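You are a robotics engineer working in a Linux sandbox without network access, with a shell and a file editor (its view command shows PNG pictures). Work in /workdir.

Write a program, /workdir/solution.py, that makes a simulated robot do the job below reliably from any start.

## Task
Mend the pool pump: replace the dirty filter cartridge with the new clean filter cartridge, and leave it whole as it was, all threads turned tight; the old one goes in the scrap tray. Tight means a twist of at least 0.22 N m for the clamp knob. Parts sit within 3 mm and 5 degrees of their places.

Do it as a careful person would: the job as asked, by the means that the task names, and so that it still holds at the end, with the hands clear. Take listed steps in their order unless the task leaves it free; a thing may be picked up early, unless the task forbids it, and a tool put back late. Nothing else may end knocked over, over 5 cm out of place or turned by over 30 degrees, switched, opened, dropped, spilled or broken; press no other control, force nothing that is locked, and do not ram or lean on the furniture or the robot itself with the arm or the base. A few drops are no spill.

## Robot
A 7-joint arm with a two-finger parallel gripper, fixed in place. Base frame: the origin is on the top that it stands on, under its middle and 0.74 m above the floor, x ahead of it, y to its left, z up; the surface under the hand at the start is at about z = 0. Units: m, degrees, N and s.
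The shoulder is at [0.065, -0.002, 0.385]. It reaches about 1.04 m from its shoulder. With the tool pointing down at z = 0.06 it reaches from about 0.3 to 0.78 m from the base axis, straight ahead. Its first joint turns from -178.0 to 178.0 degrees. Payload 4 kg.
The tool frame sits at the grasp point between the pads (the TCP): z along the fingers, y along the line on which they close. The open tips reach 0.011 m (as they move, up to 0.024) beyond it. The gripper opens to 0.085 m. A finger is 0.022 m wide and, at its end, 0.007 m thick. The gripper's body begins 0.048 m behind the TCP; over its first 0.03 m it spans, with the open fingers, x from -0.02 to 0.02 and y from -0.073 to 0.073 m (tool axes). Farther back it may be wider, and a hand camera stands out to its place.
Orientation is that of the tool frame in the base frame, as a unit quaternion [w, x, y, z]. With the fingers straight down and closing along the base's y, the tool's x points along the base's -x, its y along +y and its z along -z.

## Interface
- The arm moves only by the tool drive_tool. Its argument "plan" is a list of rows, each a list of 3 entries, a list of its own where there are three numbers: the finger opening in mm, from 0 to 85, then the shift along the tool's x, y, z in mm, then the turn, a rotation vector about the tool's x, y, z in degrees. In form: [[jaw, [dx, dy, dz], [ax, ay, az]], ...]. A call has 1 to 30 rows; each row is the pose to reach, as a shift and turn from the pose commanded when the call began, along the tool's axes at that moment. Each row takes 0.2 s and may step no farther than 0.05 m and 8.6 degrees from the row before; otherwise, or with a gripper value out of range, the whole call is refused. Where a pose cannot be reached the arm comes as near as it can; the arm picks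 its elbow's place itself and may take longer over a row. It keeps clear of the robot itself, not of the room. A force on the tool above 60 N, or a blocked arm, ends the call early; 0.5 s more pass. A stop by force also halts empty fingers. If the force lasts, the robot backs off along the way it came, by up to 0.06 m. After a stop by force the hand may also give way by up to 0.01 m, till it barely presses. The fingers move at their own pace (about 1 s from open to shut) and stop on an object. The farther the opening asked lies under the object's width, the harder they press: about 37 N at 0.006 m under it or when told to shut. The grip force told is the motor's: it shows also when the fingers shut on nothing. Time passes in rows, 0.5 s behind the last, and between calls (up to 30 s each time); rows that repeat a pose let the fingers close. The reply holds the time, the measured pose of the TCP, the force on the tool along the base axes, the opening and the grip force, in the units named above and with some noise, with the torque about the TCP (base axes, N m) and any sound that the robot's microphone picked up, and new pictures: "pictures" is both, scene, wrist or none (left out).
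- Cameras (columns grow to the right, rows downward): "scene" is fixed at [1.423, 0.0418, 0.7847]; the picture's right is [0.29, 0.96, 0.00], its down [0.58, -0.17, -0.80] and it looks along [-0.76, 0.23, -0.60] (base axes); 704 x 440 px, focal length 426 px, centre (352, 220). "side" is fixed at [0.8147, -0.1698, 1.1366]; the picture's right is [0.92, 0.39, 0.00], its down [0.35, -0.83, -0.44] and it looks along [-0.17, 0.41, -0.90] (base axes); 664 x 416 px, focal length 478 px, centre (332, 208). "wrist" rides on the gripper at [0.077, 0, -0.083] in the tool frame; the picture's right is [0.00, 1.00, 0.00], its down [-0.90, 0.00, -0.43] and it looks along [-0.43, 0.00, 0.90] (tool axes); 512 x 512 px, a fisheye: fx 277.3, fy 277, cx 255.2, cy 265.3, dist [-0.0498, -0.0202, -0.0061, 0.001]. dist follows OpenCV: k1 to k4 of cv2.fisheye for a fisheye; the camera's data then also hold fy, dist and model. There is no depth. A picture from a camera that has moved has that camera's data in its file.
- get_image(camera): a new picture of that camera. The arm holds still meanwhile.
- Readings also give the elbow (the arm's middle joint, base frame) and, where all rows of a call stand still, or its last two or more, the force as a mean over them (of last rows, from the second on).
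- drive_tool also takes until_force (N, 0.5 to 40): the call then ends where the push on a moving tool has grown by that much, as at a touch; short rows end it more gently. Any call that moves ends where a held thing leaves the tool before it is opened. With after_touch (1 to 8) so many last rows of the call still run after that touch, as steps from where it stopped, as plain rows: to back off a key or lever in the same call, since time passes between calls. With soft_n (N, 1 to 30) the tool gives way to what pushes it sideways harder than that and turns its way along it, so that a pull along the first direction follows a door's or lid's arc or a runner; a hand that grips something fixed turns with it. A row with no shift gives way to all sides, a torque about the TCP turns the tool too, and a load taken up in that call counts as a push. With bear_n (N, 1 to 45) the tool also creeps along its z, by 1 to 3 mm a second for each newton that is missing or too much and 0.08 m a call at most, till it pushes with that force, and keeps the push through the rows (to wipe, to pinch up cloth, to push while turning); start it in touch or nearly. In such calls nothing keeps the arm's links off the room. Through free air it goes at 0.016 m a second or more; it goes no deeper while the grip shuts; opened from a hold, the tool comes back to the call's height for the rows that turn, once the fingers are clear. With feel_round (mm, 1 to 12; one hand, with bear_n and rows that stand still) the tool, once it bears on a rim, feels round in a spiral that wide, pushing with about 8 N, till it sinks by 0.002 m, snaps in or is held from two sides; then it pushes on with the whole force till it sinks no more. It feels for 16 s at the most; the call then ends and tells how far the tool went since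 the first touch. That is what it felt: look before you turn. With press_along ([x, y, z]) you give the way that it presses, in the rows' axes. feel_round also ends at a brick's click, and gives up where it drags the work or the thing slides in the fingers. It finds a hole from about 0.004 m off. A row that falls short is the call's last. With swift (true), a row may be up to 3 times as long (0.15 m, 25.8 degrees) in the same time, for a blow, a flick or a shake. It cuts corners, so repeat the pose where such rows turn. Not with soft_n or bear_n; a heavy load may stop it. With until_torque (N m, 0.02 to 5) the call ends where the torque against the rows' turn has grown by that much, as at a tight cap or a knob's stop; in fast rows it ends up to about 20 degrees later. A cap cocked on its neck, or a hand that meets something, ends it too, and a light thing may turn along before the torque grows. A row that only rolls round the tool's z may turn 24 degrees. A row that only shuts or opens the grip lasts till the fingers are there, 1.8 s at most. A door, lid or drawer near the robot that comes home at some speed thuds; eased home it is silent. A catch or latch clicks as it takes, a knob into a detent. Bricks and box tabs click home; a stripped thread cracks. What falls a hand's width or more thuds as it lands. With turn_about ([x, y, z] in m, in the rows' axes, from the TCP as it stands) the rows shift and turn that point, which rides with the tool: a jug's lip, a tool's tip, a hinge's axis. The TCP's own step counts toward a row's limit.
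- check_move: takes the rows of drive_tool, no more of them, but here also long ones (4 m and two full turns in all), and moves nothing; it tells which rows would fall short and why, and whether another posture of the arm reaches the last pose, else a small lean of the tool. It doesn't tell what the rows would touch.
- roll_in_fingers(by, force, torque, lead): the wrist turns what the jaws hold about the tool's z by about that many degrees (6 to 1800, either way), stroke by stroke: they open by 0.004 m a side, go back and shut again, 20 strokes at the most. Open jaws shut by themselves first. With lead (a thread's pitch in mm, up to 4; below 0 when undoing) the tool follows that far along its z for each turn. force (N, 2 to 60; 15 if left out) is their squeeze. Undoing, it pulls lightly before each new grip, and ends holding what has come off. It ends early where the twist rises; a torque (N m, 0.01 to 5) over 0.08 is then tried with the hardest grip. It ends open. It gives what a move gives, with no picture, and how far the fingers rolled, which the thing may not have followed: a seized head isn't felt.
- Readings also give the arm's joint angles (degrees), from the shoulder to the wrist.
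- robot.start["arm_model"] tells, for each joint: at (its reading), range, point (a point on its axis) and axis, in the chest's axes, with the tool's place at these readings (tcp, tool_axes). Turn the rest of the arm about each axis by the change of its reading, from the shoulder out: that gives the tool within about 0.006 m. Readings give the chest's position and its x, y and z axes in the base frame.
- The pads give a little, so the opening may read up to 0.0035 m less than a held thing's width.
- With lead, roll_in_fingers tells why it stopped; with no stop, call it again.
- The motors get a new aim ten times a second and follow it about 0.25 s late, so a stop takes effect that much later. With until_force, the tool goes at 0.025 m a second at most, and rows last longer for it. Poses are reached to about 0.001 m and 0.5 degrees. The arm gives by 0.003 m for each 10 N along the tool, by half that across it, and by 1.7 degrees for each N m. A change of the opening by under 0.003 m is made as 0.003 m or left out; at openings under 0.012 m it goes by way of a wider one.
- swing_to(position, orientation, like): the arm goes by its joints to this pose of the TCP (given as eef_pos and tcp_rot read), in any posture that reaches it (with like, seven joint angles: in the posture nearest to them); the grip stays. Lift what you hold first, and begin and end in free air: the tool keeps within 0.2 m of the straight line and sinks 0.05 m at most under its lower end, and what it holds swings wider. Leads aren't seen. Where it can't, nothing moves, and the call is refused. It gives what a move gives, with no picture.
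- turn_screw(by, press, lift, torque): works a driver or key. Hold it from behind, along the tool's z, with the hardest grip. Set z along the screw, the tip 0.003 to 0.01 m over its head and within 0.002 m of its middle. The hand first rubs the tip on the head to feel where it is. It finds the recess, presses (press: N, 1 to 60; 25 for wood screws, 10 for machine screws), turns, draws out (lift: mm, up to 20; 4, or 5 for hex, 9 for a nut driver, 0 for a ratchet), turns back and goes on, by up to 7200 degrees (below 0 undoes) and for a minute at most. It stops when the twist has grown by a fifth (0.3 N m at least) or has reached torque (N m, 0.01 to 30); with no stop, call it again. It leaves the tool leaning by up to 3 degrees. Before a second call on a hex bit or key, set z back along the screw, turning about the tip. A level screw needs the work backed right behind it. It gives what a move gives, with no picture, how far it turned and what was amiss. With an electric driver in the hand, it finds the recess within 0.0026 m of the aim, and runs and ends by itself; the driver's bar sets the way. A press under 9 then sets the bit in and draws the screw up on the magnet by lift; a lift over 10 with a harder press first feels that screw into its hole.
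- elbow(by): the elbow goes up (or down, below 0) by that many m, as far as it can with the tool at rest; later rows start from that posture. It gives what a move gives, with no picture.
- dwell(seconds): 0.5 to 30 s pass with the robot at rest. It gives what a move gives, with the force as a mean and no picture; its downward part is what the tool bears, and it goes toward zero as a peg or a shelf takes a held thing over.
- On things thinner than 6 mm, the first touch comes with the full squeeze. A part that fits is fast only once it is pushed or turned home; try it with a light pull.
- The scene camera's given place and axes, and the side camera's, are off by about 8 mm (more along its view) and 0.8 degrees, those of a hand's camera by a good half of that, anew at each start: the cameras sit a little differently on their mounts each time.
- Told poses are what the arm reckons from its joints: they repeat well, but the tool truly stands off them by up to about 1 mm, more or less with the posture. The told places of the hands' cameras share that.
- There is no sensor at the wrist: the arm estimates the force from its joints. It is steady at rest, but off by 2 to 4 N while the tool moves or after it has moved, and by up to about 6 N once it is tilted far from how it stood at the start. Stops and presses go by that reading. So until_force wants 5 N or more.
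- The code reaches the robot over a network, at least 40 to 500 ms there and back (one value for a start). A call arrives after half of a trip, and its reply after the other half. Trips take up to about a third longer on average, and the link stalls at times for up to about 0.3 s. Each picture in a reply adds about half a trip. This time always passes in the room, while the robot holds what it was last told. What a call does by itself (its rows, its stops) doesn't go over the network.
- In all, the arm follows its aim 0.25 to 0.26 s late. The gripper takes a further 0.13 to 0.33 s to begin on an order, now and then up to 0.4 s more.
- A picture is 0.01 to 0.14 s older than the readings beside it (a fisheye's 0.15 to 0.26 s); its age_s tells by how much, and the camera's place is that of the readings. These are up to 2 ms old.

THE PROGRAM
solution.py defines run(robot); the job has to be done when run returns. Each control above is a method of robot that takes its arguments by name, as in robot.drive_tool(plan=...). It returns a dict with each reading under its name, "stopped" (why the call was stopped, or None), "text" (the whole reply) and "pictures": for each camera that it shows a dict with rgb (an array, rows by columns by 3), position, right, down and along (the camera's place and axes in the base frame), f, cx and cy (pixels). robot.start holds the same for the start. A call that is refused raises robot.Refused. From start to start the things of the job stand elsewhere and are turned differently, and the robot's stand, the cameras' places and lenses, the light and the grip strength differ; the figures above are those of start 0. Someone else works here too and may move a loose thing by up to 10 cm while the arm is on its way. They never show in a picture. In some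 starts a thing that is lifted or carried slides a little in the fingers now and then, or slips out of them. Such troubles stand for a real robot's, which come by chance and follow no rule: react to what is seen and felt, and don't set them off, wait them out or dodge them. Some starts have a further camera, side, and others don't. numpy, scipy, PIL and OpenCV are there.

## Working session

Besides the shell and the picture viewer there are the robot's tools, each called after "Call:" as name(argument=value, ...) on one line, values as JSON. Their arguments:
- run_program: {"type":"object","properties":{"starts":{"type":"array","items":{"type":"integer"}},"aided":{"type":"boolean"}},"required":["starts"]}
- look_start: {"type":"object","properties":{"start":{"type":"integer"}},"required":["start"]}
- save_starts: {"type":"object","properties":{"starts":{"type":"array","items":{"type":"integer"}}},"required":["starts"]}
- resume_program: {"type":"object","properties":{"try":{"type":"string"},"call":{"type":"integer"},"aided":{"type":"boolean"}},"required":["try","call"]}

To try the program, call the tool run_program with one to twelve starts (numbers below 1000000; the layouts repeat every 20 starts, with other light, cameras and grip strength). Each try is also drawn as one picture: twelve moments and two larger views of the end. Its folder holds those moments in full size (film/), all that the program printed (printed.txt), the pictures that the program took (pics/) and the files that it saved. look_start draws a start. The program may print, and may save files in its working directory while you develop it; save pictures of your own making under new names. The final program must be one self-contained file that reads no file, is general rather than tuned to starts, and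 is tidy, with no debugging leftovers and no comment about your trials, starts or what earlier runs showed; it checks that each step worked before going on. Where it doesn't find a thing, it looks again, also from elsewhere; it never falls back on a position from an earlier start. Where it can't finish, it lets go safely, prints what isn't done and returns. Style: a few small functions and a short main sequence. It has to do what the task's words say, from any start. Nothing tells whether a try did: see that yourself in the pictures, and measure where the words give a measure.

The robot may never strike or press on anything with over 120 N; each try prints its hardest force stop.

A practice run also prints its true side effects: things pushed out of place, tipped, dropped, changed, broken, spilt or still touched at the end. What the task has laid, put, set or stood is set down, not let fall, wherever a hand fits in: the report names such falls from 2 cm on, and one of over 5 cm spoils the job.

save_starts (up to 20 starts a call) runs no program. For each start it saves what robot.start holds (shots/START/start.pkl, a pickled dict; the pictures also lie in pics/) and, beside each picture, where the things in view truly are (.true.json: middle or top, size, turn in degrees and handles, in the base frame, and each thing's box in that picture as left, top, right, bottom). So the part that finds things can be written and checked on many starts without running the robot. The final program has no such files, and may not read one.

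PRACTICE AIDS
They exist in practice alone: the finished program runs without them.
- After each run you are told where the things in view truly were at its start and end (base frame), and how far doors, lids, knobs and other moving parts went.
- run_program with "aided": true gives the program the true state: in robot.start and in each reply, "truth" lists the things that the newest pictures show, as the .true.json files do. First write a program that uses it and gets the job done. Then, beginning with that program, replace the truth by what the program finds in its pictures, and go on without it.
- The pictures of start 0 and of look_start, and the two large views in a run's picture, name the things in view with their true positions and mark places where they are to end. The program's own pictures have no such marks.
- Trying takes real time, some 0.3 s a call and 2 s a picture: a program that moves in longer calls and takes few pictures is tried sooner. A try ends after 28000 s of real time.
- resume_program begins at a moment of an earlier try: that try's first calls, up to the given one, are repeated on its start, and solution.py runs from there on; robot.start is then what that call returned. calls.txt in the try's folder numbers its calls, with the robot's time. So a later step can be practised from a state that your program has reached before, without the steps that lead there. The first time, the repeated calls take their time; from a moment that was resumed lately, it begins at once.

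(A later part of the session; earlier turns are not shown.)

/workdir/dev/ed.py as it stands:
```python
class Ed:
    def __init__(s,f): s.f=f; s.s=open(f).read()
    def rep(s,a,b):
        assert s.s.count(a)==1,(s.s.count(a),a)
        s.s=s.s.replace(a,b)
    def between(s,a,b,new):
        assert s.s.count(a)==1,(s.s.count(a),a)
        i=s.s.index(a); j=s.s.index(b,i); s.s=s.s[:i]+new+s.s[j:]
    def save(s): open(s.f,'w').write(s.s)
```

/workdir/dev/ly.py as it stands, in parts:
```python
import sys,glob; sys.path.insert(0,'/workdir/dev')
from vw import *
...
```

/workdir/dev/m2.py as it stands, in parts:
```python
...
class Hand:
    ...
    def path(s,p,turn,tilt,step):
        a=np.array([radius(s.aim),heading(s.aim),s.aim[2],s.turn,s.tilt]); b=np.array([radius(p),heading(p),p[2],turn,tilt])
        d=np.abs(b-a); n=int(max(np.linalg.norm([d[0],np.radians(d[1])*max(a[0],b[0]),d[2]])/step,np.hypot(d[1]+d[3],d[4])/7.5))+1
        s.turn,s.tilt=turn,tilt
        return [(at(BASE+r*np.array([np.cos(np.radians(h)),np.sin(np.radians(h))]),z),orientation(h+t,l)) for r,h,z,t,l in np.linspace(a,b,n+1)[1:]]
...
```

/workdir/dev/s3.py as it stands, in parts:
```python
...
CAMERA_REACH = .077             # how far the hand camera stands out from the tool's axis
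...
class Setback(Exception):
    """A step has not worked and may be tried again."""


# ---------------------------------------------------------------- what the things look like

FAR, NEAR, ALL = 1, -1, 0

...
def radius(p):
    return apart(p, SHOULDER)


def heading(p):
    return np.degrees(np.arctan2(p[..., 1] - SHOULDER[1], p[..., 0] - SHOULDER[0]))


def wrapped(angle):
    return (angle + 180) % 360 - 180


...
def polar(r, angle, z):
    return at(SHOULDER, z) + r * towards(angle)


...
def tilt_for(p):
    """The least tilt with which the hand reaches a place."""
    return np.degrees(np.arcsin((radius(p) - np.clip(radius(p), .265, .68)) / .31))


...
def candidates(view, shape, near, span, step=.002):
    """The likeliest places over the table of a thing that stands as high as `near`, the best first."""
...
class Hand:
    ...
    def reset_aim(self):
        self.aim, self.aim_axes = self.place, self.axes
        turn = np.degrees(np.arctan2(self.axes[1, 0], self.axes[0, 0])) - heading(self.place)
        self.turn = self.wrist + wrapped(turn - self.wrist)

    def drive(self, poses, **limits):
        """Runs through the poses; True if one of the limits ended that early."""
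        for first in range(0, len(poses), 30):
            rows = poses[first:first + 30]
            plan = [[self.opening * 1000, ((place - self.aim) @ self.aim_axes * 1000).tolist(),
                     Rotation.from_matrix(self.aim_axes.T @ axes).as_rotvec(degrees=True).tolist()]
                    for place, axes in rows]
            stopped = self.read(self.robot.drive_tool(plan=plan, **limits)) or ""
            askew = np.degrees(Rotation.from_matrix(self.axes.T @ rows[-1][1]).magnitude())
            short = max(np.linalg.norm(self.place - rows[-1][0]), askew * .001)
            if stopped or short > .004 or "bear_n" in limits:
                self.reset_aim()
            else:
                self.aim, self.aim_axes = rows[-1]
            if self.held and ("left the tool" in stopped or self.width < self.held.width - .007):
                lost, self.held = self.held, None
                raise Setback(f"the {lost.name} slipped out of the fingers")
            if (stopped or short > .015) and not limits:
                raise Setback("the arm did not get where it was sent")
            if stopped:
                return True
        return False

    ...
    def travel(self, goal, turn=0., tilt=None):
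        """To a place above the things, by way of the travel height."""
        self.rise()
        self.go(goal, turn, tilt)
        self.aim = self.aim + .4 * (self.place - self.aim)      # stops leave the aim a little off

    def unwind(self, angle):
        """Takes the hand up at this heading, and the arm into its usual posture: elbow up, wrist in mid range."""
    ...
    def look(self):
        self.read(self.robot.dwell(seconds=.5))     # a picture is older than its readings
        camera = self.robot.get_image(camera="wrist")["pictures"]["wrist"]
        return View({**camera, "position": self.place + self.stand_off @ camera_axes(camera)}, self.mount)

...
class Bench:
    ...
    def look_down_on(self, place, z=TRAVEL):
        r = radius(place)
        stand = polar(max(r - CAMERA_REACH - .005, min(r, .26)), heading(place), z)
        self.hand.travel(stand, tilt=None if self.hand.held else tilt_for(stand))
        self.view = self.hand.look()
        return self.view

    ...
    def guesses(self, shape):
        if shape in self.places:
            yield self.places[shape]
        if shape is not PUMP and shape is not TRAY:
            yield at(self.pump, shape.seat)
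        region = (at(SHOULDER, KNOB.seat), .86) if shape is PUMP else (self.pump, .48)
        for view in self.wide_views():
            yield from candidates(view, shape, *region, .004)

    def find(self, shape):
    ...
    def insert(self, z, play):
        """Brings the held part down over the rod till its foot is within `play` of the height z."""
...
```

```bash
cd /workdir && cat > /tmp/e.py <<'E'
import sys; sys.path.insert(0,'/workdir/dev')
from ed import Ed
e=Ed('/workdir/dev/s3.py')
e.rep('''    """A step has not worked and may be tried again."""
''','''    """A step has not worked and may be tried again."""


class OutOfReach(Setback):
    """The arm has not got where it was sent."""
''')
e.rep('''raise Setback("the arm did not get where it was sent")''','''raise OutOfReach("the arm did not get where it was sent")''')
e.rep('''        r = radius(place)
        stand = polar(max(r - CAMERA_REACH - .005, min(r, .26)), heading(place), z)
        self.hand.travel(stand, tilt=None if self.hand.held else tilt_for(stand))
        self.view = self.hand.look()
''','''        """A view from above the place or, where the arm cannot get there, from its usual posture."""
        r = radius(place)
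        stand = polar(max(r - CAMERA_REACH - .005, min(r, .26)), heading(place), z)
        try:
            self.hand.travel(stand, tilt=None if self.hand.held else tilt_for(stand))
        except OutOfReach:
            self.hand.unwind(self.middle)
        self.view = self.hand.look()
''')
e.rep('''            yield from candidates(view, shape, *region, .004)
''','''            yield from (place for place in candidates(view, shape, *region, .004)
                        if abs(wrapped(heading(place) - self.middle)) < 70)
''')
e.save()
E
python /tmp/e.py; grep -n "def unwind" -A9 dev/s3.py; cat dev/s3.py dev/tail.py dev/h5.py > solution.py
```

```text
401:    def unwind(self, angle):
402-        """Takes the hand up at this heading, and the arm into its usual posture: elbow up, wrist in mid range."""
403-        goal, quaternion = polar(.45, angle, SURVEY), Rotation.from_matrix(tool_axes(angle, 0)).as_quat()
404-        with suppress(Setback, self.robot.Refused):
405-            self.travel(goal, tilt=0.)
406-        self.read(self.robot.swing_to(position=goal.tolist(), orientation=np.roll(quaternion, 1).tolist(),
407-                                      like=[float(angle), 15, 0, 90, 0, 75, 0]))
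408-        self.reset_aim()
409-
410-    def roll(self, turn, **limits):
```

```bash
cd /workdir && cat > /tmp/e.py <<'E'
import sys; sys.path.insert(0,'/workdir/dev')
from ed import Ed
e=Ed('/workdir/dev/s3.py')
e.rep('''        with suppress(Setback, self.robot.Refused):
''','''        with suppress(OutOfReach, self.robot.Refused):
''')
e.rep('''                                      like=[float(angle), 15, 0, 90, 0, 75, 0]))
        self.reset_aim()
''','''                                      like=[float(angle), 15, 0, 90, 0, 75, 0]))
        self.tilt = 0.
        self.reset_aim()
''')
e.save()
E
python /tmp/e.py; cat dev/s3.py dev/tail.py dev/h5.py > solution.py; python -c "import solution"
```

```text
(no output)
```

Call:
run_program(starts=[5,7,9,12,10,15], aided=true)

```text
start 5: the program ran to its end; ended at 752 s after 462 calls; force stops 0; side effects: none; picture: runs/024_start5/film.png
truly, at the start (base frame, m): clean filter cartridge middle [0.731, -0.328, 0.048], turned 61.0 degrees; filter dome middle [0.513, -0.124, 0.103], turned -45.0 degrees; clamp knob middle [0.513, -0.124, 0.172], turned -45.0 degrees; dirty filter cartridge middle [0.513, -0.124, 0.078], turned -45.0 degrees; scrap dish top [0.329, 0.06, 0.004], turned -45.0 degrees; pool pump middle [0.551, -0.161, 0.086], turned -45.0 degrees
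truly, at the end (base frame, m): clean filter cartridge middle [0.512, -0.124, 0.078], turned 71.0 degrees; filter dome middle [0.512, -0.125, 0.103], turned -63.0 degrees; clamp knob middle [0.513, -0.124, 0.172], turned -131.0 degrees; dirty filter cartridge middle [0.341, 0.063, 0.031], turned 2.0 degrees; scrap dish top [0.329, 0.06, 0.004], turned -45.0 degrees; pool pump middle [0.55, -0.161, 0.086], turned -45.0 degrees
226s Setback: TEST drop dirty cartridge{'centre': [0.341, 0.063, 0.031], 'tilt': 90, 'yaw': 2.0}.
395s Setback: TEST drop filter dome{'centre': [0.432, -0.3, 0.045], 'tilt': 90, 'yaw': -25.0}.
524s Setback: the filter dome had fallen over.
741s The knob withstands 0.51 N m.
747s The clean cartridge is in, the knob is tight and the dirty cartridge is in the tray.
end 752s feels 1

start 7: the program ran to its end; ended at 942 s after 542 calls; force stops 0; side effects: none; picture: runs/024_start7/film.png
truly, at the start (base frame, m): clean filter cartridge middle [0.716, 0.155, 0.048], turned -104.0 degrees; filter dome middle [0.5, 0.275, 0.103], turned 0.0 degrees; clamp knob middle [0.5, 0.275, 0.172], turned 0.0 degrees; dirty filter cartridge middle [0.5, 0.275, 0.078], turned 0.0 degrees; scrap dish top [0.24, 0.275, 0.004], turned 0.0 degrees; pool pump middle [0.554, 0.275, 0.086], turned 0.0 degrees; scrap tray middle [0.24, 0.275, 0.018], turned 0.0 degrees
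truly, at the end (base frame, m): clean filter cartridge middle [0.5, 0.274, 0.078], turned 70.0 degrees; filter dome middle [0.499, 0.274, 0.103], turned 9.0 degrees; clamp knob middle [0.5, 0.275, 0.172], turned -91.0 degrees; dirty filter cartridge middle [0.242, 0.268, 0.052], turned -162.0 degrees; scrap dish top [0.24, 0.275, 0.004], turned 0.0 degrees; pool pump middle [0.554, 0.275, 0.086], turned 0.0 degrees; scrap tray middle [0.24, 0.275, 0.018], turned 0.0 degrees
262s Setback: TEST drop dirty cartridge{'centre': [0.662, 0.054, 0.027], 'tilt': 90, 'yaw': 17.0}.
337s Setback: the fingers did not close on the dirty cartridge.
450s Setback: the dirty cartridge had fallen over.
575s Setback: TEST drop clean cartridge{'centre': [0.64, 0.122, 0.027], 'tilt': 90, 'yaw': 8.0}.
678s Setback: the clean cartridge had fallen over.
930s The knob withstands 0.70 N m.
938s The clean cartridge is in, the knob is tight and the dirty cartridge is in the tray.
end 942s feels 0

start 9: the program ran to its end; ended at 722 s after 428 calls; force stops 0; side effects: none; picture: runs/024_start9/film.png
truly, at the start (base frame, m): clean filter cartridge middle [0.293, 0.254, 0.048], turned 106.0 degrees; filter dome middle [0.275, 0.5, 0.103], turned -90.0 degrees; clamp knob middle [0.275, 0.5, 0.172], turned -90.0 degrees; dirty filter cartridge middle [0.275, 0.5, 0.078], turned -90.0 degrees; scrap dish top [0.275, 0.76, 0.004], turned -90.0 degrees; pool pump middle [0.275, 0.446, 0.086], turned -90.0 degrees; leaflet middle [0.562, 0.272, 0.133], turned -90.0 degrees
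truly, at the end (base frame, m): clean filter cartridge middle [0.293, 0.254, 0.048], turned 106.0 degrees; filter dome middle [0.099, 0.369, 0.058], turned -73.0 degrees; clamp knob middle [0.1, 0.5, 0.012], turned -134.0 degrees; dirty filter cartridge middle [0.034, 0.614, 0.048], turned 17.0 degrees; scrap dish top [0.275, 0.76, 0.004], turned -90.0 degrees; pool pump middle [0.275, 0.447, 0.086], turned -90.0 degrees
254s Setback: TEST drop dirty cartridge{'centre': [-0.055, 0.598, 0.027], 'tilt': 90, 'yaw': -74.0}.
370s Setback: the dirty cartridge slipped out of the fingers.
514s Setback: the dirty cartridge had fallen over.
543s Setback: the dirty cartridge slipped out of the fingers.
575s Setback: the arm did not get where it was sent.
618s Setback: the arm did not get where it was sent.
660s Setback: the arm did not get where it was sent.
704s Setback: the arm did not get where it was sent.
720s Not done: put the dirty cartridge in the scrap tray; fit the clean cartridge; put the dome back; set the knob on its thread; turn the knob tight.
end 722s feels 0

start 12: the program ran to its end; ended at 876 s after 520 calls; force stops 3, the hardest at 71 N; side effects: none; picture: runs/024_start12/film.png
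truly, at the start (base frame, m): clean filter cartridge middle [0.709, -0.286, 0.048], turned -23.0 degrees; filter dome middle [0.513, -0.124, 0.103], turned -45.0 degrees; clamp knob middle [0.513, -0.124, 0.172], turned -45.0 degrees; dirty filter cartridge middle [0.513, -0.124, 0.078], turned -45.0 degrees; scrap dish top [0.329, 0.06, 0.004], turned -45.0 degrees
truly, at the end (base frame, m): clean filter cartridge middle [0.513, -0.124, 0.078], turned -14.0 degrees; filter dome middle [0.513, -0.124, 0.103], turned -34.0 degrees; clamp knob middle [0.512, -0.124, 0.172], turned -124.0 degrees; dirty filter cartridge middle [0.344, 0.061, 0.031], turned 5.0 degrees; scrap dish top [0.329, 0.06, 0.004], turned -45.0 degrees; pool pump middle [0.55, -0.162, 0.086], turned -45.0 degrees
223s Setback: the dirty cartridge slipped out of the fingers.
270s Setback: TEST drop dirty cartridge{'centre': [0.344, 0.061, 0.031], 'tilt': 90, 'yaw': 5.0}.
440s Setback: TEST drop filter dome{'centre': [0.588, 0.066, 0.045], 'tilt': 90, 'yaw': -162.0}.
563s Setback: the arm did not get where it was sent.
570s While freeing the hand: the arm did not get where it was sent.
576s While freeing the hand: the arm did not get where it was sent.
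604s Setback: the filter dome has moved.
639s Setback: the filter dome slipped out of the fingers.
865s The knob withstands 0.56 N m.
872s The clean cartridge is in, the knob is tight and the dirty cartridge is in the tray.
end 876s feels 1

start 10: the program ran to its end; ended at 983 s after 522 calls; force stops 0; side effects: none; picture: runs/024_start10/film.png
truly, at the start (base frame, m): clean filter cartridge middle [0.49, 0.669, 0.048], turned -72.0 degrees; filter dome middle [0.23, 0.477, 0.103], turned 45.0 degrees; clamp knob middle [0.23, 0.477, 0.172], turned 45.0 degrees; dirty filter cartridge middle [0.23, 0.477, 0.078], turned 45.0 degrees; scrap dish top [0.046, 0.293, 0.004], turned 45.0 degrees; pool pump middle [0.268, 0.515, 0.086], turned 45.0 degrees; scrap tray middle [0.046, 0.293, 0.018], turned 45.0 degrees
truly, at the end (base frame, m): clean filter cartridge middle [0.23, 0.477, 0.078], turned -59.0 degrees; filter dome middle [0.231, 0.476, 0.103], turned -140.0 degrees; clamp knob middle [0.23, 0.477, 0.172], turned -48.0 degrees; dirty filter cartridge middle [0.046, 0.287, 0.052], turned 25.0 degrees; scrap dish top [0.046, 0.293, 0.004], turned 45.0 degrees; pool pump middle [0.268, 0.515, 0.086], turned 45.0 degrees; scrap tray middle [0.046, 0.293, 0.018], turned 45.0 degrees
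270s Setback: TEST drop dirty cartridge{'centre': [0.482, 0.419, 0.027], 'tilt': 90, 'yaw': -127.0}.
400s Setback: the dirty cartridge had fallen over.
560s Setback: the arm did not get where it was sent.
561s While freeing the hand: row 1 steps farther than a row can; nothing moved.
561s While freeing the hand: row 1 steps farther than a row can; nothing moved.
737s Setback: the filter dome had fallen over.
971s The knob withstands 0.53 N m.
978s The clean cartridge is in, the knob is tight and the dirty cartridge is in the tray.
end 983s feels 0

start 15: the program ran to its end; ended at 569 s after 351 calls; force stops 0; side effects: none; picture: runs/024_start15/film.png
truly, at the start (base frame, m): clean filter cartridge middle [0.306, 0.262, 0.048], turned -174.0 degrees; filter dome middle [0.275, 0.5, 0.103], turned -90.0 degrees; clamp knob middle [0.275, 0.5, 0.172], turned -90.0 degrees; dirty filter cartridge middle [0.275, 0.5, 0.078], turned -90.0 degrees; scrap dish top [0.275, 0.76, 0.004], turned -90.0 degrees; leaflet middle [0.563, 0.27, 0.133], turned -82.0 degrees; pool pump middle [0.275, 0.446, 0.086], turned -90.0 degrees
truly, at the end (base frame, m): clean filter cartridge middle [0.306, 0.262, 0.048], turned -174.0 degrees; filter dome middle [0.099, 0.371, 0.058], turned -73.0 degrees; clamp knob middle [0.101, 0.5, 0.012], turned -128.0 degrees; dirty filter cartridge middle [0.017, 0.608, 0.048], turned 31.0 degrees; scrap dish top [0.275, 0.76, 0.004], turned -90.0 degrees; pool pump middle [0.275, 0.446, 0.086], turned -90.0 degrees
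258s Setback: TEST drop dirty cartridge{'centre': [0.019, 0.61, 0.048], 'tilt': 0, 'yaw': 32.0}.
291s Setback: the arm did not get where it was sent.
334s Setback: the arm did not get where it was sent.
376s Setback: the arm did not get where it was sent.
420s Setback: the arm did not get where it was sent.
464s Setback: the arm did not get where it was sent.
506s Setback: the arm did not get where it was sent.
550s Setback: the arm did not get where it was sent.
567s Not done: put the dirty cartridge in the scrap tray; fit the clean cartridge; put the dome back; set the knob on its thread; turn the knob tight.
end 568s feels 0
```

```bash
cd /workdir && awk '$1>=255 && $1<=336' runs/024_start15/trace.txt | cut -c1-230; echo ======; awk '$1>=490 && $1<=645' runs/024_start12/trace.txt | cut -c1-230
```

```text
 258.1 unwind  66.78  -> None [65.0, 20.1, -2.3, 82.8, 0.8, 77.1, -0.3]
 258.1 PRINT Setback: TEST drop dirty cartridge{'centre': [0.019, 0.61, 0.048], 'tilt': 0, 'yaw': 32.0}.
 258.1 open   -> None w 85.1 Mz 0.04
 259.3   go [237.4 413.6 400. ] turn 0 tilt 0 err [-0.7  0.5  0.2] ang 0.3 [65.2, 20.1, -2.2, 82.9, 0.8, 77.1, -0.9] w 85.1
 260.1 unwind  66.78  -> None [65.0, 20.0, -2.2, 83.0, 0.8, 77.0, -0.8]
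 263.7 locate v24 scrap tray [268.2 762.5   0. ] 0.13  -> [268.2 762.5   0. ] 
 266.2   go [242.3 424.8 312. ] turn 0 tilt 0 err [ 1.  -0.6 -0.5] ang 0.3 [64.6, 25.6, -2.6, 91.5, 1.1, 62.7, -0.4] w 85.1
 267.3 locate v25 dirty cartridge [274.6 500.2  30. ] 0.13  -> None 
 268.3   go [242.3 424.8 312. ] turn 0 tilt 0 err [ 0.3  0.4 -0.4] ang 0.4 [64.8, 25.8, -2.6, 91.2, 1.2, 63.0, -0.5] w 85.1
 269.4 locate v26 dirty cartridge [274.6 500.2  30. ] 0.13  -> None 
 272.0   go [ 17.1 534.4 312. ] turn 0 tilt 0 err [ 0.1 -1.3 -0.5] ang 0.6 [88.9, 35.6, -10.1, 75.0, 6.5, 70.3, -4.5] w 85.1
 273.1    fit v28 dirty cartridge (0, 1) [ 17.8 609.8   0. ] 1.00
 273.1 measure v28 dirty cartridge [ 18.6 610.2   0. ]  -> [ 17.8 609.8   0. ] 
 273.1 locate v28 dirty cartridge [ 10.6 616.2   0. ] 0.13  -> [ 17.8 609.8   0. ] 
 273.1 open   -> None w 85.1 Mz 0.01
 273.1 clear_turn  [ 17.8 609.8  98. ]  -> 0 
 274.5   go [ 17.8 609.8 312. ] turn 0 tilt 0 err [-0.9  0.   0.1] ang 0.5 [90.1, 46.6, -9.4, 53.7, 6.9, 80.5, -3.4] w 85.1
 277.6    fit v29 dirty cartridge (0, 1) [ 18.  609.6   0. ] 0.83
 277.6 measure v29 dirty cartridge [ 17.8 609.8   0. ] {'enough': 0.5} -> [ 18.  609.6   0. ] 
 282.3    fit v30 dirty cartridge (0, 1) [ 17.9 609.5   0. ] 0.79
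 282.3 measure v30 dirty cartridge [ 18.  609.6   0. ] {'enough': 0.5} -> [ 17.9 609.5   0. ] 
 284.1 open  0.038  -> None w 54.0 Mz 0.09
 285.2    fit v31 dirty cartridge (0, 1) [ 17.  609.5   0. ] 0.77
 285.2 take_hold  dirty cartridge [ 17.9 609.5   0. ]  -> None [ 0.5 -0.2 98.4]
 289.0 to_height  0.312  -> False [ 16.9 609.1 312. ]
 291.2 PRINT Setback: the arm did not get where it was sent.
 291.2 clear_turn  [ 17.8 609.8  98. ]  -> 0 
 298.4 STOP stopped in row 8: the force on the tool changed by as much as was aske [0.0182, 0.6101, 0.0985] [1.4, -0.1, 0.6]
 299.5    fit v32 dirty cartridge (2,) [ 18.1 610.7   0.2] 0.76
 299.5 held_place   -> [ 18.1 610.7   0.2] slide [ 18.1 610.7   0.1] err [0. 0. 0.]
 299.5 lower  [ 17.8 609.8   0. ] 0  -> 0.0002424 
 301.2 open  0.078  -> None w 78.1 Mz 0.07
 303.6 to_height  0.312  -> False [ 17.6 609.7 312.2]
 304.8 open   -> None w 85.1 Mz -0.03
 307.4   go [237.4 413.6 400. ] turn 0 tilt 0 err [ 0.9 -0.1  0.6] ang 0.5 [62.7, 20.0, -5.4, 83.1, 1.7, 76.7, -1.0] w 85.1
 308.3 unwind  66.78  -> None [65.0, 19.9, -2.3, 83.2, 0.8, 76.7, -0.7]
 312.0 locate v33 scrap tray [268.2 762.5   0. ] 0.13  -> [268.2 760.5   0. ] 
 314.6   go [ 23.5 528.  312. ] turn 0 tilt 0 err [-0.3 -1.2  0.3] ang 0.2 [89.1, 34.4, -8.2, 76.7, 4.9, 69.3, -3.5] w 85.1
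 315.7    fit v34 dirty cartridge (0, 1) [ 17.4 609.6   0. ] 0.99
 315.7 measure v34 dirty cartridge [ 17.8 609.8   0. ]  -> [ 17.4 609.6   0. ] 
 315.7 locate v34 dirty cartridge [ 17.8 609.8   0. ] 0.13  -> [ 17.4 609.6   0. ] 
 315.7 open   -> None w 85.1 Mz 0.09
 315.7 clear_turn  [ 17.4 609.6  98. ]  -> 0 
 317.3   go [ 17.4 609.6 312. ] turn 0 tilt 0 err [ 0.1  0.  -0.4] ang 0.3 [90.7, 46.4, -7.6, 54.0, 5.5, 80.1, -2.8] w 85.1
 320.3    fit v35 dirty cartridge (0, 1) [ 17.6 609.8   0. ] 0.84
 320.3 measure v35 dirty cartridge [ 17.4 609.6   0. ] {'enough': 0.5} -> [ 17.6 609.8   0. ] 
 324.9    fit v36 dirty cartridge (0, 1) [ 17.9 609.7   0. ] 0.79
 324.9 measure v36 dirty cartridge [ 17.6 609.8   0. ] {'enough': 0.5} -> [ 17.9 609.7   0. ] 
 326.7 open  0.038  -> None w 54.0 Mz 0.05
 327.8    fit v37 dirty cartridge (0, 1) [ 17.7 609.6   0. ] 0.76
 327.8 take_hold  dirty cartridge [ 17.9 609.7   0. ]  -> None [ 0.8 -0.  98.5]
 331.6 to_height  0.312  -> False [ 17.6 610.  311. ]
 333.9 PRINT Setback: the arm did not get where it was sent.
 333.9 clear_turn  [ 17.4 609.6  98. ]  -> 0 
======
 490.3   go [490.8 -20.2 312. ] turn 0 tilt 0 err [ 0.5 -0.3 -0.3] ang 0.3 [-3.4, 22.2, -0.9, 97.0, 0.6, 61.0, -0.2] w 85.3
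 491.5    fit v72 filter dome (0, 1) [ 521.4 -127.4    0. ] 0.17
 491.5    fit v72 filter dome (0, 1, 2) [ 518.7 -131.    11.2] 0.32
 491.5 measure v72 filter dome [ 518.7 -126.     0. ]  -> None 
 491.5    fit v72 filter dome (0, 1) [597.4  21.1   0. ] 0.23
 491.5    fit v72 filter dome (0, 1, 2) [593.1  23.5 -25.7] 0.31
 491.5 measure v72 filter dome [596.7  18.    0. ]  -> None 
 491.5 locate v72 filter dome [572.7 -24.    0. ] 0.13  -> None 
 494.5   go [464.3 106.1 400. ] turn 0 tilt 0 err [ 0.2  0.5 -0.4] ang 0.4 [8.8, 16.1, -8.0, 88.8, 2.5, 75.2, -2.7] w 85.3
 498.4   go [ 438.1 -112.6  312. ] turn 0 tilt 0 err [-0.2 -1.1  0.1] ang 0.1 [-12.9, 17.5, 5.3, 104.2, -1.9, 58.5, 2.3] w 85.3
 499.6    fit v74 filter dome (0, 1) [ 520.7 -131.     0. ] 0.19
 499.6    fit v74 filter dome (0, 1, 2) [ 520.  -129.3   21.7] 0.34
 499.6 measure v74 filter dome [ 518.7 -134.     0. ]  -> None 
 499.6 locate v74 filter dome [ 516.7 -136.     0. ] 0.13  -> None 
 501.8   go [514.8  23.7 312. ] turn 0 tilt 0 err [ 0.4  0.4 -0.4] ang 0.5 [1.7, 25.1, -2.1, 92.3, 1.4, 62.9, -1.2] w 85.3
 502.9    fit v75 filter dome (0, 1) [597.9  19.4   0. ] 0.24
 502.9    fit v75 filter dome (0, 1, 2) [603.8  19.7  11. ] 0.35
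 502.9 measure v75 filter dome [598.7  24.    0. ]  -> None 
 502.9 locate v75 filter dome [596.7  28.    0. ] 0.13  -> None 
 505.0   go [391.3 -38.6 312. ] turn 0 tilt 0 err [-0.4 -0.1  0.9] ang 0.2 [-5.8, 10.1, 1.3, 114.1, -0.3, 56.0, 0.6] w 85.3
 506.2    fit v76 filter dome (0, 1) [577.5  12.4   0. ] 0.11
 506.2    fit v76 filter dome (0, 1, 2) [573.1   1.8  20.3] 0.30
 506.2 measure v76 filter dome [578.7  14.    0. ]  -> None 
 506.2    fit v76 filter dome (0, 1) [ 521.2 -122.8    0. ] 0.23
 506.2    fit v76 filter dome (0, 1, 2) [ 517.9 -116.6   16.3] 0.35
 506.2 measure v76 filter dome [ 518.7 -120.     0. ]  -> None 
 506.2 locate v76 filter dome [472.7 -48.    0. ] 0.13  -> None 
 508.3   go [318.5 -70.7 400. ] turn 0 tilt 0 err [ 0.3 -0.2  0.7] ang 0.2 [-10.1, -4.5, 5.1, 111.9, 0.4, 72.5, -0.4] w 85.3
 512.6   go [486.7   6.7 312. ] turn 0 tilt 0 err [ 0.3 -0.8  0.2] ang 0.2 [-0.4, 21.5, -1.5, 97.9, 0.8, 60.7, -0.5] w 85.3
 513.8    fit v78 filter dome (0, 1) [597.9  22.5   0. ] 0.24
 513.8    fit v78 filter dome (0, 1, 2) [599.6  16.    3.3] 0.28
 513.8 measure v78 filter dome [596.7  22.    0. ]  -> None 
 513.8    fit v78 filter dome (0, 1) [ 526.8 -111.5    0. ] 0.23
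 513.8    fit v78 filter dome (0, 1, 2) [ 523.2 -123.9   -8.7] 0.27
 513.8 measure v78 filter dome [ 524.7 -114.     0. ]  -> None 
 513.8 locate v78 filter dome [568.7   8.    0. ] 0.13  -> None 
 516.7   go [433.3 -95.7 312. ] turn 0 tilt 0 err [ 0.3  1.1 -0.7] ang 0.4 [-10.9, 16.5, 4.4, 105.7, -1.3, 58.1, 1.7] w 85.3
 517.8    fit v79 filter dome (0, 1) [581.1  -5.8   0. ] 0.19
 517.8    fit v79 filter dome (0, 1, 2) [570.4  -8.5  24.9] 0.24
 517.8 measure v79 filter dome [580.7  -6.    0. ]  -> None 
 517.8    fit v79 filter dome (0, 1) [ 535.4 -133.7    0. ] 0.21
 517.8    fit v79 filter dome (0, 1, 2) [ 527.8 -129.5    9.5] 0.31
 517.8 measure v79 filter dome [ 532.7 -134.     0. ]  -> None 
 517.8    fit v79 filter dome (0, 1) [ 489.6 -130.4    0. ] 0.19
 517.8    fit v79 filter dome (0, 1, 2) [ 498.3 -126.1   27.6] 0.27
 517.8 measure v79 filter dome [ 492.7 -130.     0. ]  -> None 
 517.8 locate v79 filter dome [ 512.7 -116.     0. ] 0.13  -> None 
 519.7   go [368.8 -69.9 312. ] turn 0 tilt 0 err [0.4 0.5 0. ] ang 0.1 [-9.6, 7.9, 3.6, 116.9, -0.5, 55.2, 0.6] w 85.3
 520.9    fit v80 filter dome (0, 1) [ 515.7 -115.6    0. ] 0.21
 520.9    fit v80 filter dome (0, 1, 2) [ 516.1 -116.3   19.5] 0.36
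 520.9 measure v80 filter dome [ 514.7 -116.     0. ]  -> None 
 520.9 locate v80 filter dome [448.7 -88.    0. ] 0.13  -> None 
 520.9 locate_lying v81 filter dome [ 512.7 -124.     0. ] 0.48 0.17  -> ([605.7  23.   45. ],280) 
 524.1   go [523.8  19.5 312. ] turn 0 tilt 0 err [-0.1  0.3 -0.4] ang 0.6 [1.1, 26.2, -1.9, 90.6, 1.2, 63.5, -1.3] w 85.3
 525.3 locate_lying v82 filter dome [605.7  23.   45. ] 0.04 0.35  -> ([590.7  60.   45. ],286) 
 527.9   go [509.3  50.8 312. ] turn 0 tilt 0 err [ 0.1  0.5 -0.1] ang 0.3 [4.1, 24.8, -3.5, 92.9, 1.9, 62.7, -1.7] w 85.3
 529.0 locate_lying v83 filter dome [590.7  60.   45. ] 0.04 0.35  -> ([587.7  67.   45. ],288) 
 532.5   go [ 433.7 -102.4  400. ] turn 0 tilt 0 err [-0.5 -0.5  0. ] ang 0.3 [-11.4, 11.4, 5.3, 94.8, -1.2, 73.7, 1.7] w 85.3
 533.7 bare_strip   -> ([ 422.7 -364.     0. ],50) 
 533.7 clear_turn  [603.   19.9  49. ] (105.9)  -> 105.9 
 535.8 open  0.057  -> None w 57.1 Mz -0.10
 540.6   go [603.   19.9 312. ] turn 106 tilt 0 err [ 0.1 -0.5  0.3] ang 0.4 [-9.4, 38.0, -21.3, 72.4, 13.7, 72.3, 96.1] w 57.1
 554.0 open  0.022  -> None w 35.4 Mz -0.13
 556.8 to_height  0.312  -> False [602.5  19.5 311.6]
 563.1 STOP stopped in row 10: the force on the tool passed its limit at 60 N (the [0.4345, -0.3675, 0.1252] [-0.9, 0.2, 1.8]
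 563.1 PRINT Setback: the arm did not get where it was sent.
 563.1 clear_turn  [ 422.7 -364.   114. ]  -> 45 
 565.5 to_height  0.312  -> False [ 434.4 -368.5  311.5]
 569.6 STOP stopped in row 12: the force on the tool passed its limit at 71 N (the [0.4444, -0.367, 0.1217] [-2.2, -1.5, -1.0]
 569.6 PRINT While freeing the hand: the arm did not get where it was sent.
 569.6 clear_turn  [ 422.7 -364.   114. ]  -> 45 
 571.9 to_height  0.312  -> False [ 442.8 -367.9  312.7]
 575.7 STOP stopped in row 12: the force on the tool passed its limit at 60 N (the [0.4295, -0.3655, 0.1142] [-1.4, 0.1, 2.5]
 575.7 PRINT While freeing the hand: the arm did not get where it was sent.
 577.0 STOP stopped in row 3: the force on the tool changed by as much as was aske [0.4285, -0.3663, 0.1139] [-0.9, 0.0, 1.1]
 577.0 to_height  0.02 0.004 {'until_force': 6} -> True [ 428.5 -366.3  113.9]
 578.7 open   -> None w 85.3 Mz -0.12
 581.1 to_height  0.312  -> False [ 427.3 -366.4  312.4]
 583.7   go [ 494.1 -118.7  400. ] turn 0 tilt 0 err [-3.1  0.5  0.4] ang 0.7 [-14.9, 19.1, 0.8, 84.2, -0.2, 76.1, 0.7] w 85.3
 584.6 unwind  -15.3  -> None [-14.7, 19.9, 0.9, 83.1, -0.1, 76.9, 0.2]
 587.1   go [ 364.9 -305.9  312. ] turn 0 tilt 0 err [-0.4  0.2 -1.4] ang 0.2 [-36.3, 22.2, 12.6, 97.6, -5.5, 61.0, 5.7] w 85.3
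 588.3    fit v85 filter dome (0, 1) [ 436.8 -365.9    0. ] 1.00
 588.3 measure v85 filter dome [ 436.7 -366.     0. ]  -> [ 436.8 -365.9    0. ] 
 588.3 locate v85 filter dome [ 422.7 -364.     0. ] 0.13  -> [ 436.8 -365.9    0. ] 
 590.6   go [ 433.7 -102.4  312. ] turn 0 tilt 0 err [-0.7  0.4  0.8] ang 0.4 [-14.7, 16.5, 0.9, 105.4, -0.2, 58.2, 0.7] w 85.3
 591.8    fit v86 pump's bowl (0, 1) [ 512.8 -124.2    0. ] 0.91
 591.8 measure v86 pump's bowl [ 512.7 -124.     0. ]  -> [ 512.8 -124.2    0. ] 
 591.8 locate v86 pump's bowl [ 512.7 -124.     0. ] 0.13  -> [ 512.8 -124.2    0. ] 
 591.8 open   -> None w 85.3 Mz -0.12
 591.8 clear_turn  [ 436.8 -365.9  114. ]  -> 90 
 595.9   go [ 436.8 -365.9  312. ] turn 90 tilt 0 err [ 0.2 -0.3 -1.5] ang 0.5 [-49.0, 34.3, -7.9, 77.1, 4.5, 69.3, 86.7] w 85.3
 599.0    fit v87 filter dome (0, 1) [ 437.2 -366.     0. ] 0.86
 599.0 measure v87 filter dome [ 436.8 -365.9    0. ] {'enough': 0.5} -> [ 437.2 -366.     0. ] 
 603.8    fit v88 filter dome (0, 1) [ 438.2 -367.1    0. ] 0.23
 603.8    fit v88 filter dome (0, 1, 2) [ 445.3 -357.9    5.3] 0.30
 603.8 measure v88 filter dome [ 437.2 -366.     0. ] {'enough': 0.5} -> None 
 603.8 PRINT Setback: the filter dome has moved.
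 603.8 open   -> None w 85.3 Mz -0.15
 606.6 to_height  0.312  -> False [ 437.2 -365.5  311.8]
 610.4   go [ 494.1 -118.7  400. ] turn 0 tilt 0 err [-0.1 -0.6  1.3] ang 0.2 [-14.8, 19.8, 1.1, 83.1, -0.4, 76.9, 0.6] w 85.3
 611.3 unwind  -15.3  -> None [-14.9, 19.9, 1.0, 83.2, -0.5, 76.8, 0.8]
 613.4   go [ 377.9 -308.8  312. ] turn 0 tilt 0 err [-1.1  0.8  0.7] ang 0.2 [-35.6, 23.2, 12.3, 95.6, -5.4, 61.9, 5.4] w 85.3
 614.5    fit v89 filter dome (0, 1) [ 507.  -425.6    0. ] 0.86
 614.5 measure v89 filter dome [ 506.8 -425.9    0. ]  -> [ 507.  -425.6    0. ] 
 614.5 locate v89 filter dome [ 436.8 -365.9    0. ] 0.13  -> [ 507.  -425.6    0. ] 
 616.9   go [ 433.7 -102.5  312. ] turn 0 tilt 0 err [-0.3  0.9 -0.3] ang 0.4 [-14.3, 16.6, 1.1, 105.4, 0.0, 58.0, -0.1] w 85.3
 618.1    fit v90 pump's bowl (0, 1) [ 513. -124.    0.] 0.93
 618.1 measure v90 pump's bowl [ 512.8 -124.2    0. ]  -> [ 513. -124.    0.] 
 618.1 locate v90 pump's bowl [ 512.8 -124.2    0. ] 0.13  -> [ 513. -124.    0.] 
 618.1 open   -> None w 85.3 Mz -0.18
 618.1 clear_turn  [ 507.  -425.6  114. ]  -> 135 
 624.2   go [ 507.  -425.6  312. ] turn 135 tilt 0 err [-0.6 -0.4  0.6] ang 0.2 [-50.9, 48.3, -18.2, 51.8, 13.7, 81.7, 127.8] w 85.3
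 627.3    fit v91 filter dome (0, 1) [ 507.7 -426.3    0. ] 0.85
 627.3 measure v91 filter dome [ 507.  -425.6    0. ] {'enough': 0.5} -> [ 507.7 -426.3    0. ] 
 632.0    fit v92 filter dome (0, 1) [ 507.5 -426.     0. ] 0.89
 632.0 measure v92 filter dome [ 507.7 -426.3    0. ] {'enough': 0.5} -> [ 507.5 -426.     0. ] 
 634.2 open  0.022  -> None w 35.7 Mz -0.29
 635.4    fit v93 filter dome (0, 1) [ 507.7 -425.8    0. ] 0.72
 635.4 take_hold  filter dome [ 507.5 -426.     0. ]  -> None [  0.6   0.2 114.8]
 639.0 STOP stopped in row 7: the held thing left the tool; the commanded pose is  [0.5075, -0.4253, 0.299] [-2.2, 1.1, -1.8]
 639.0 PRINT Setback: the filter dome slipped out of the fingers.
 641.0 open   -> None w 84.7 Mz 0.06
 641.9 to_height  0.312  -> False [ 507.5 -425.1  311.6]
```

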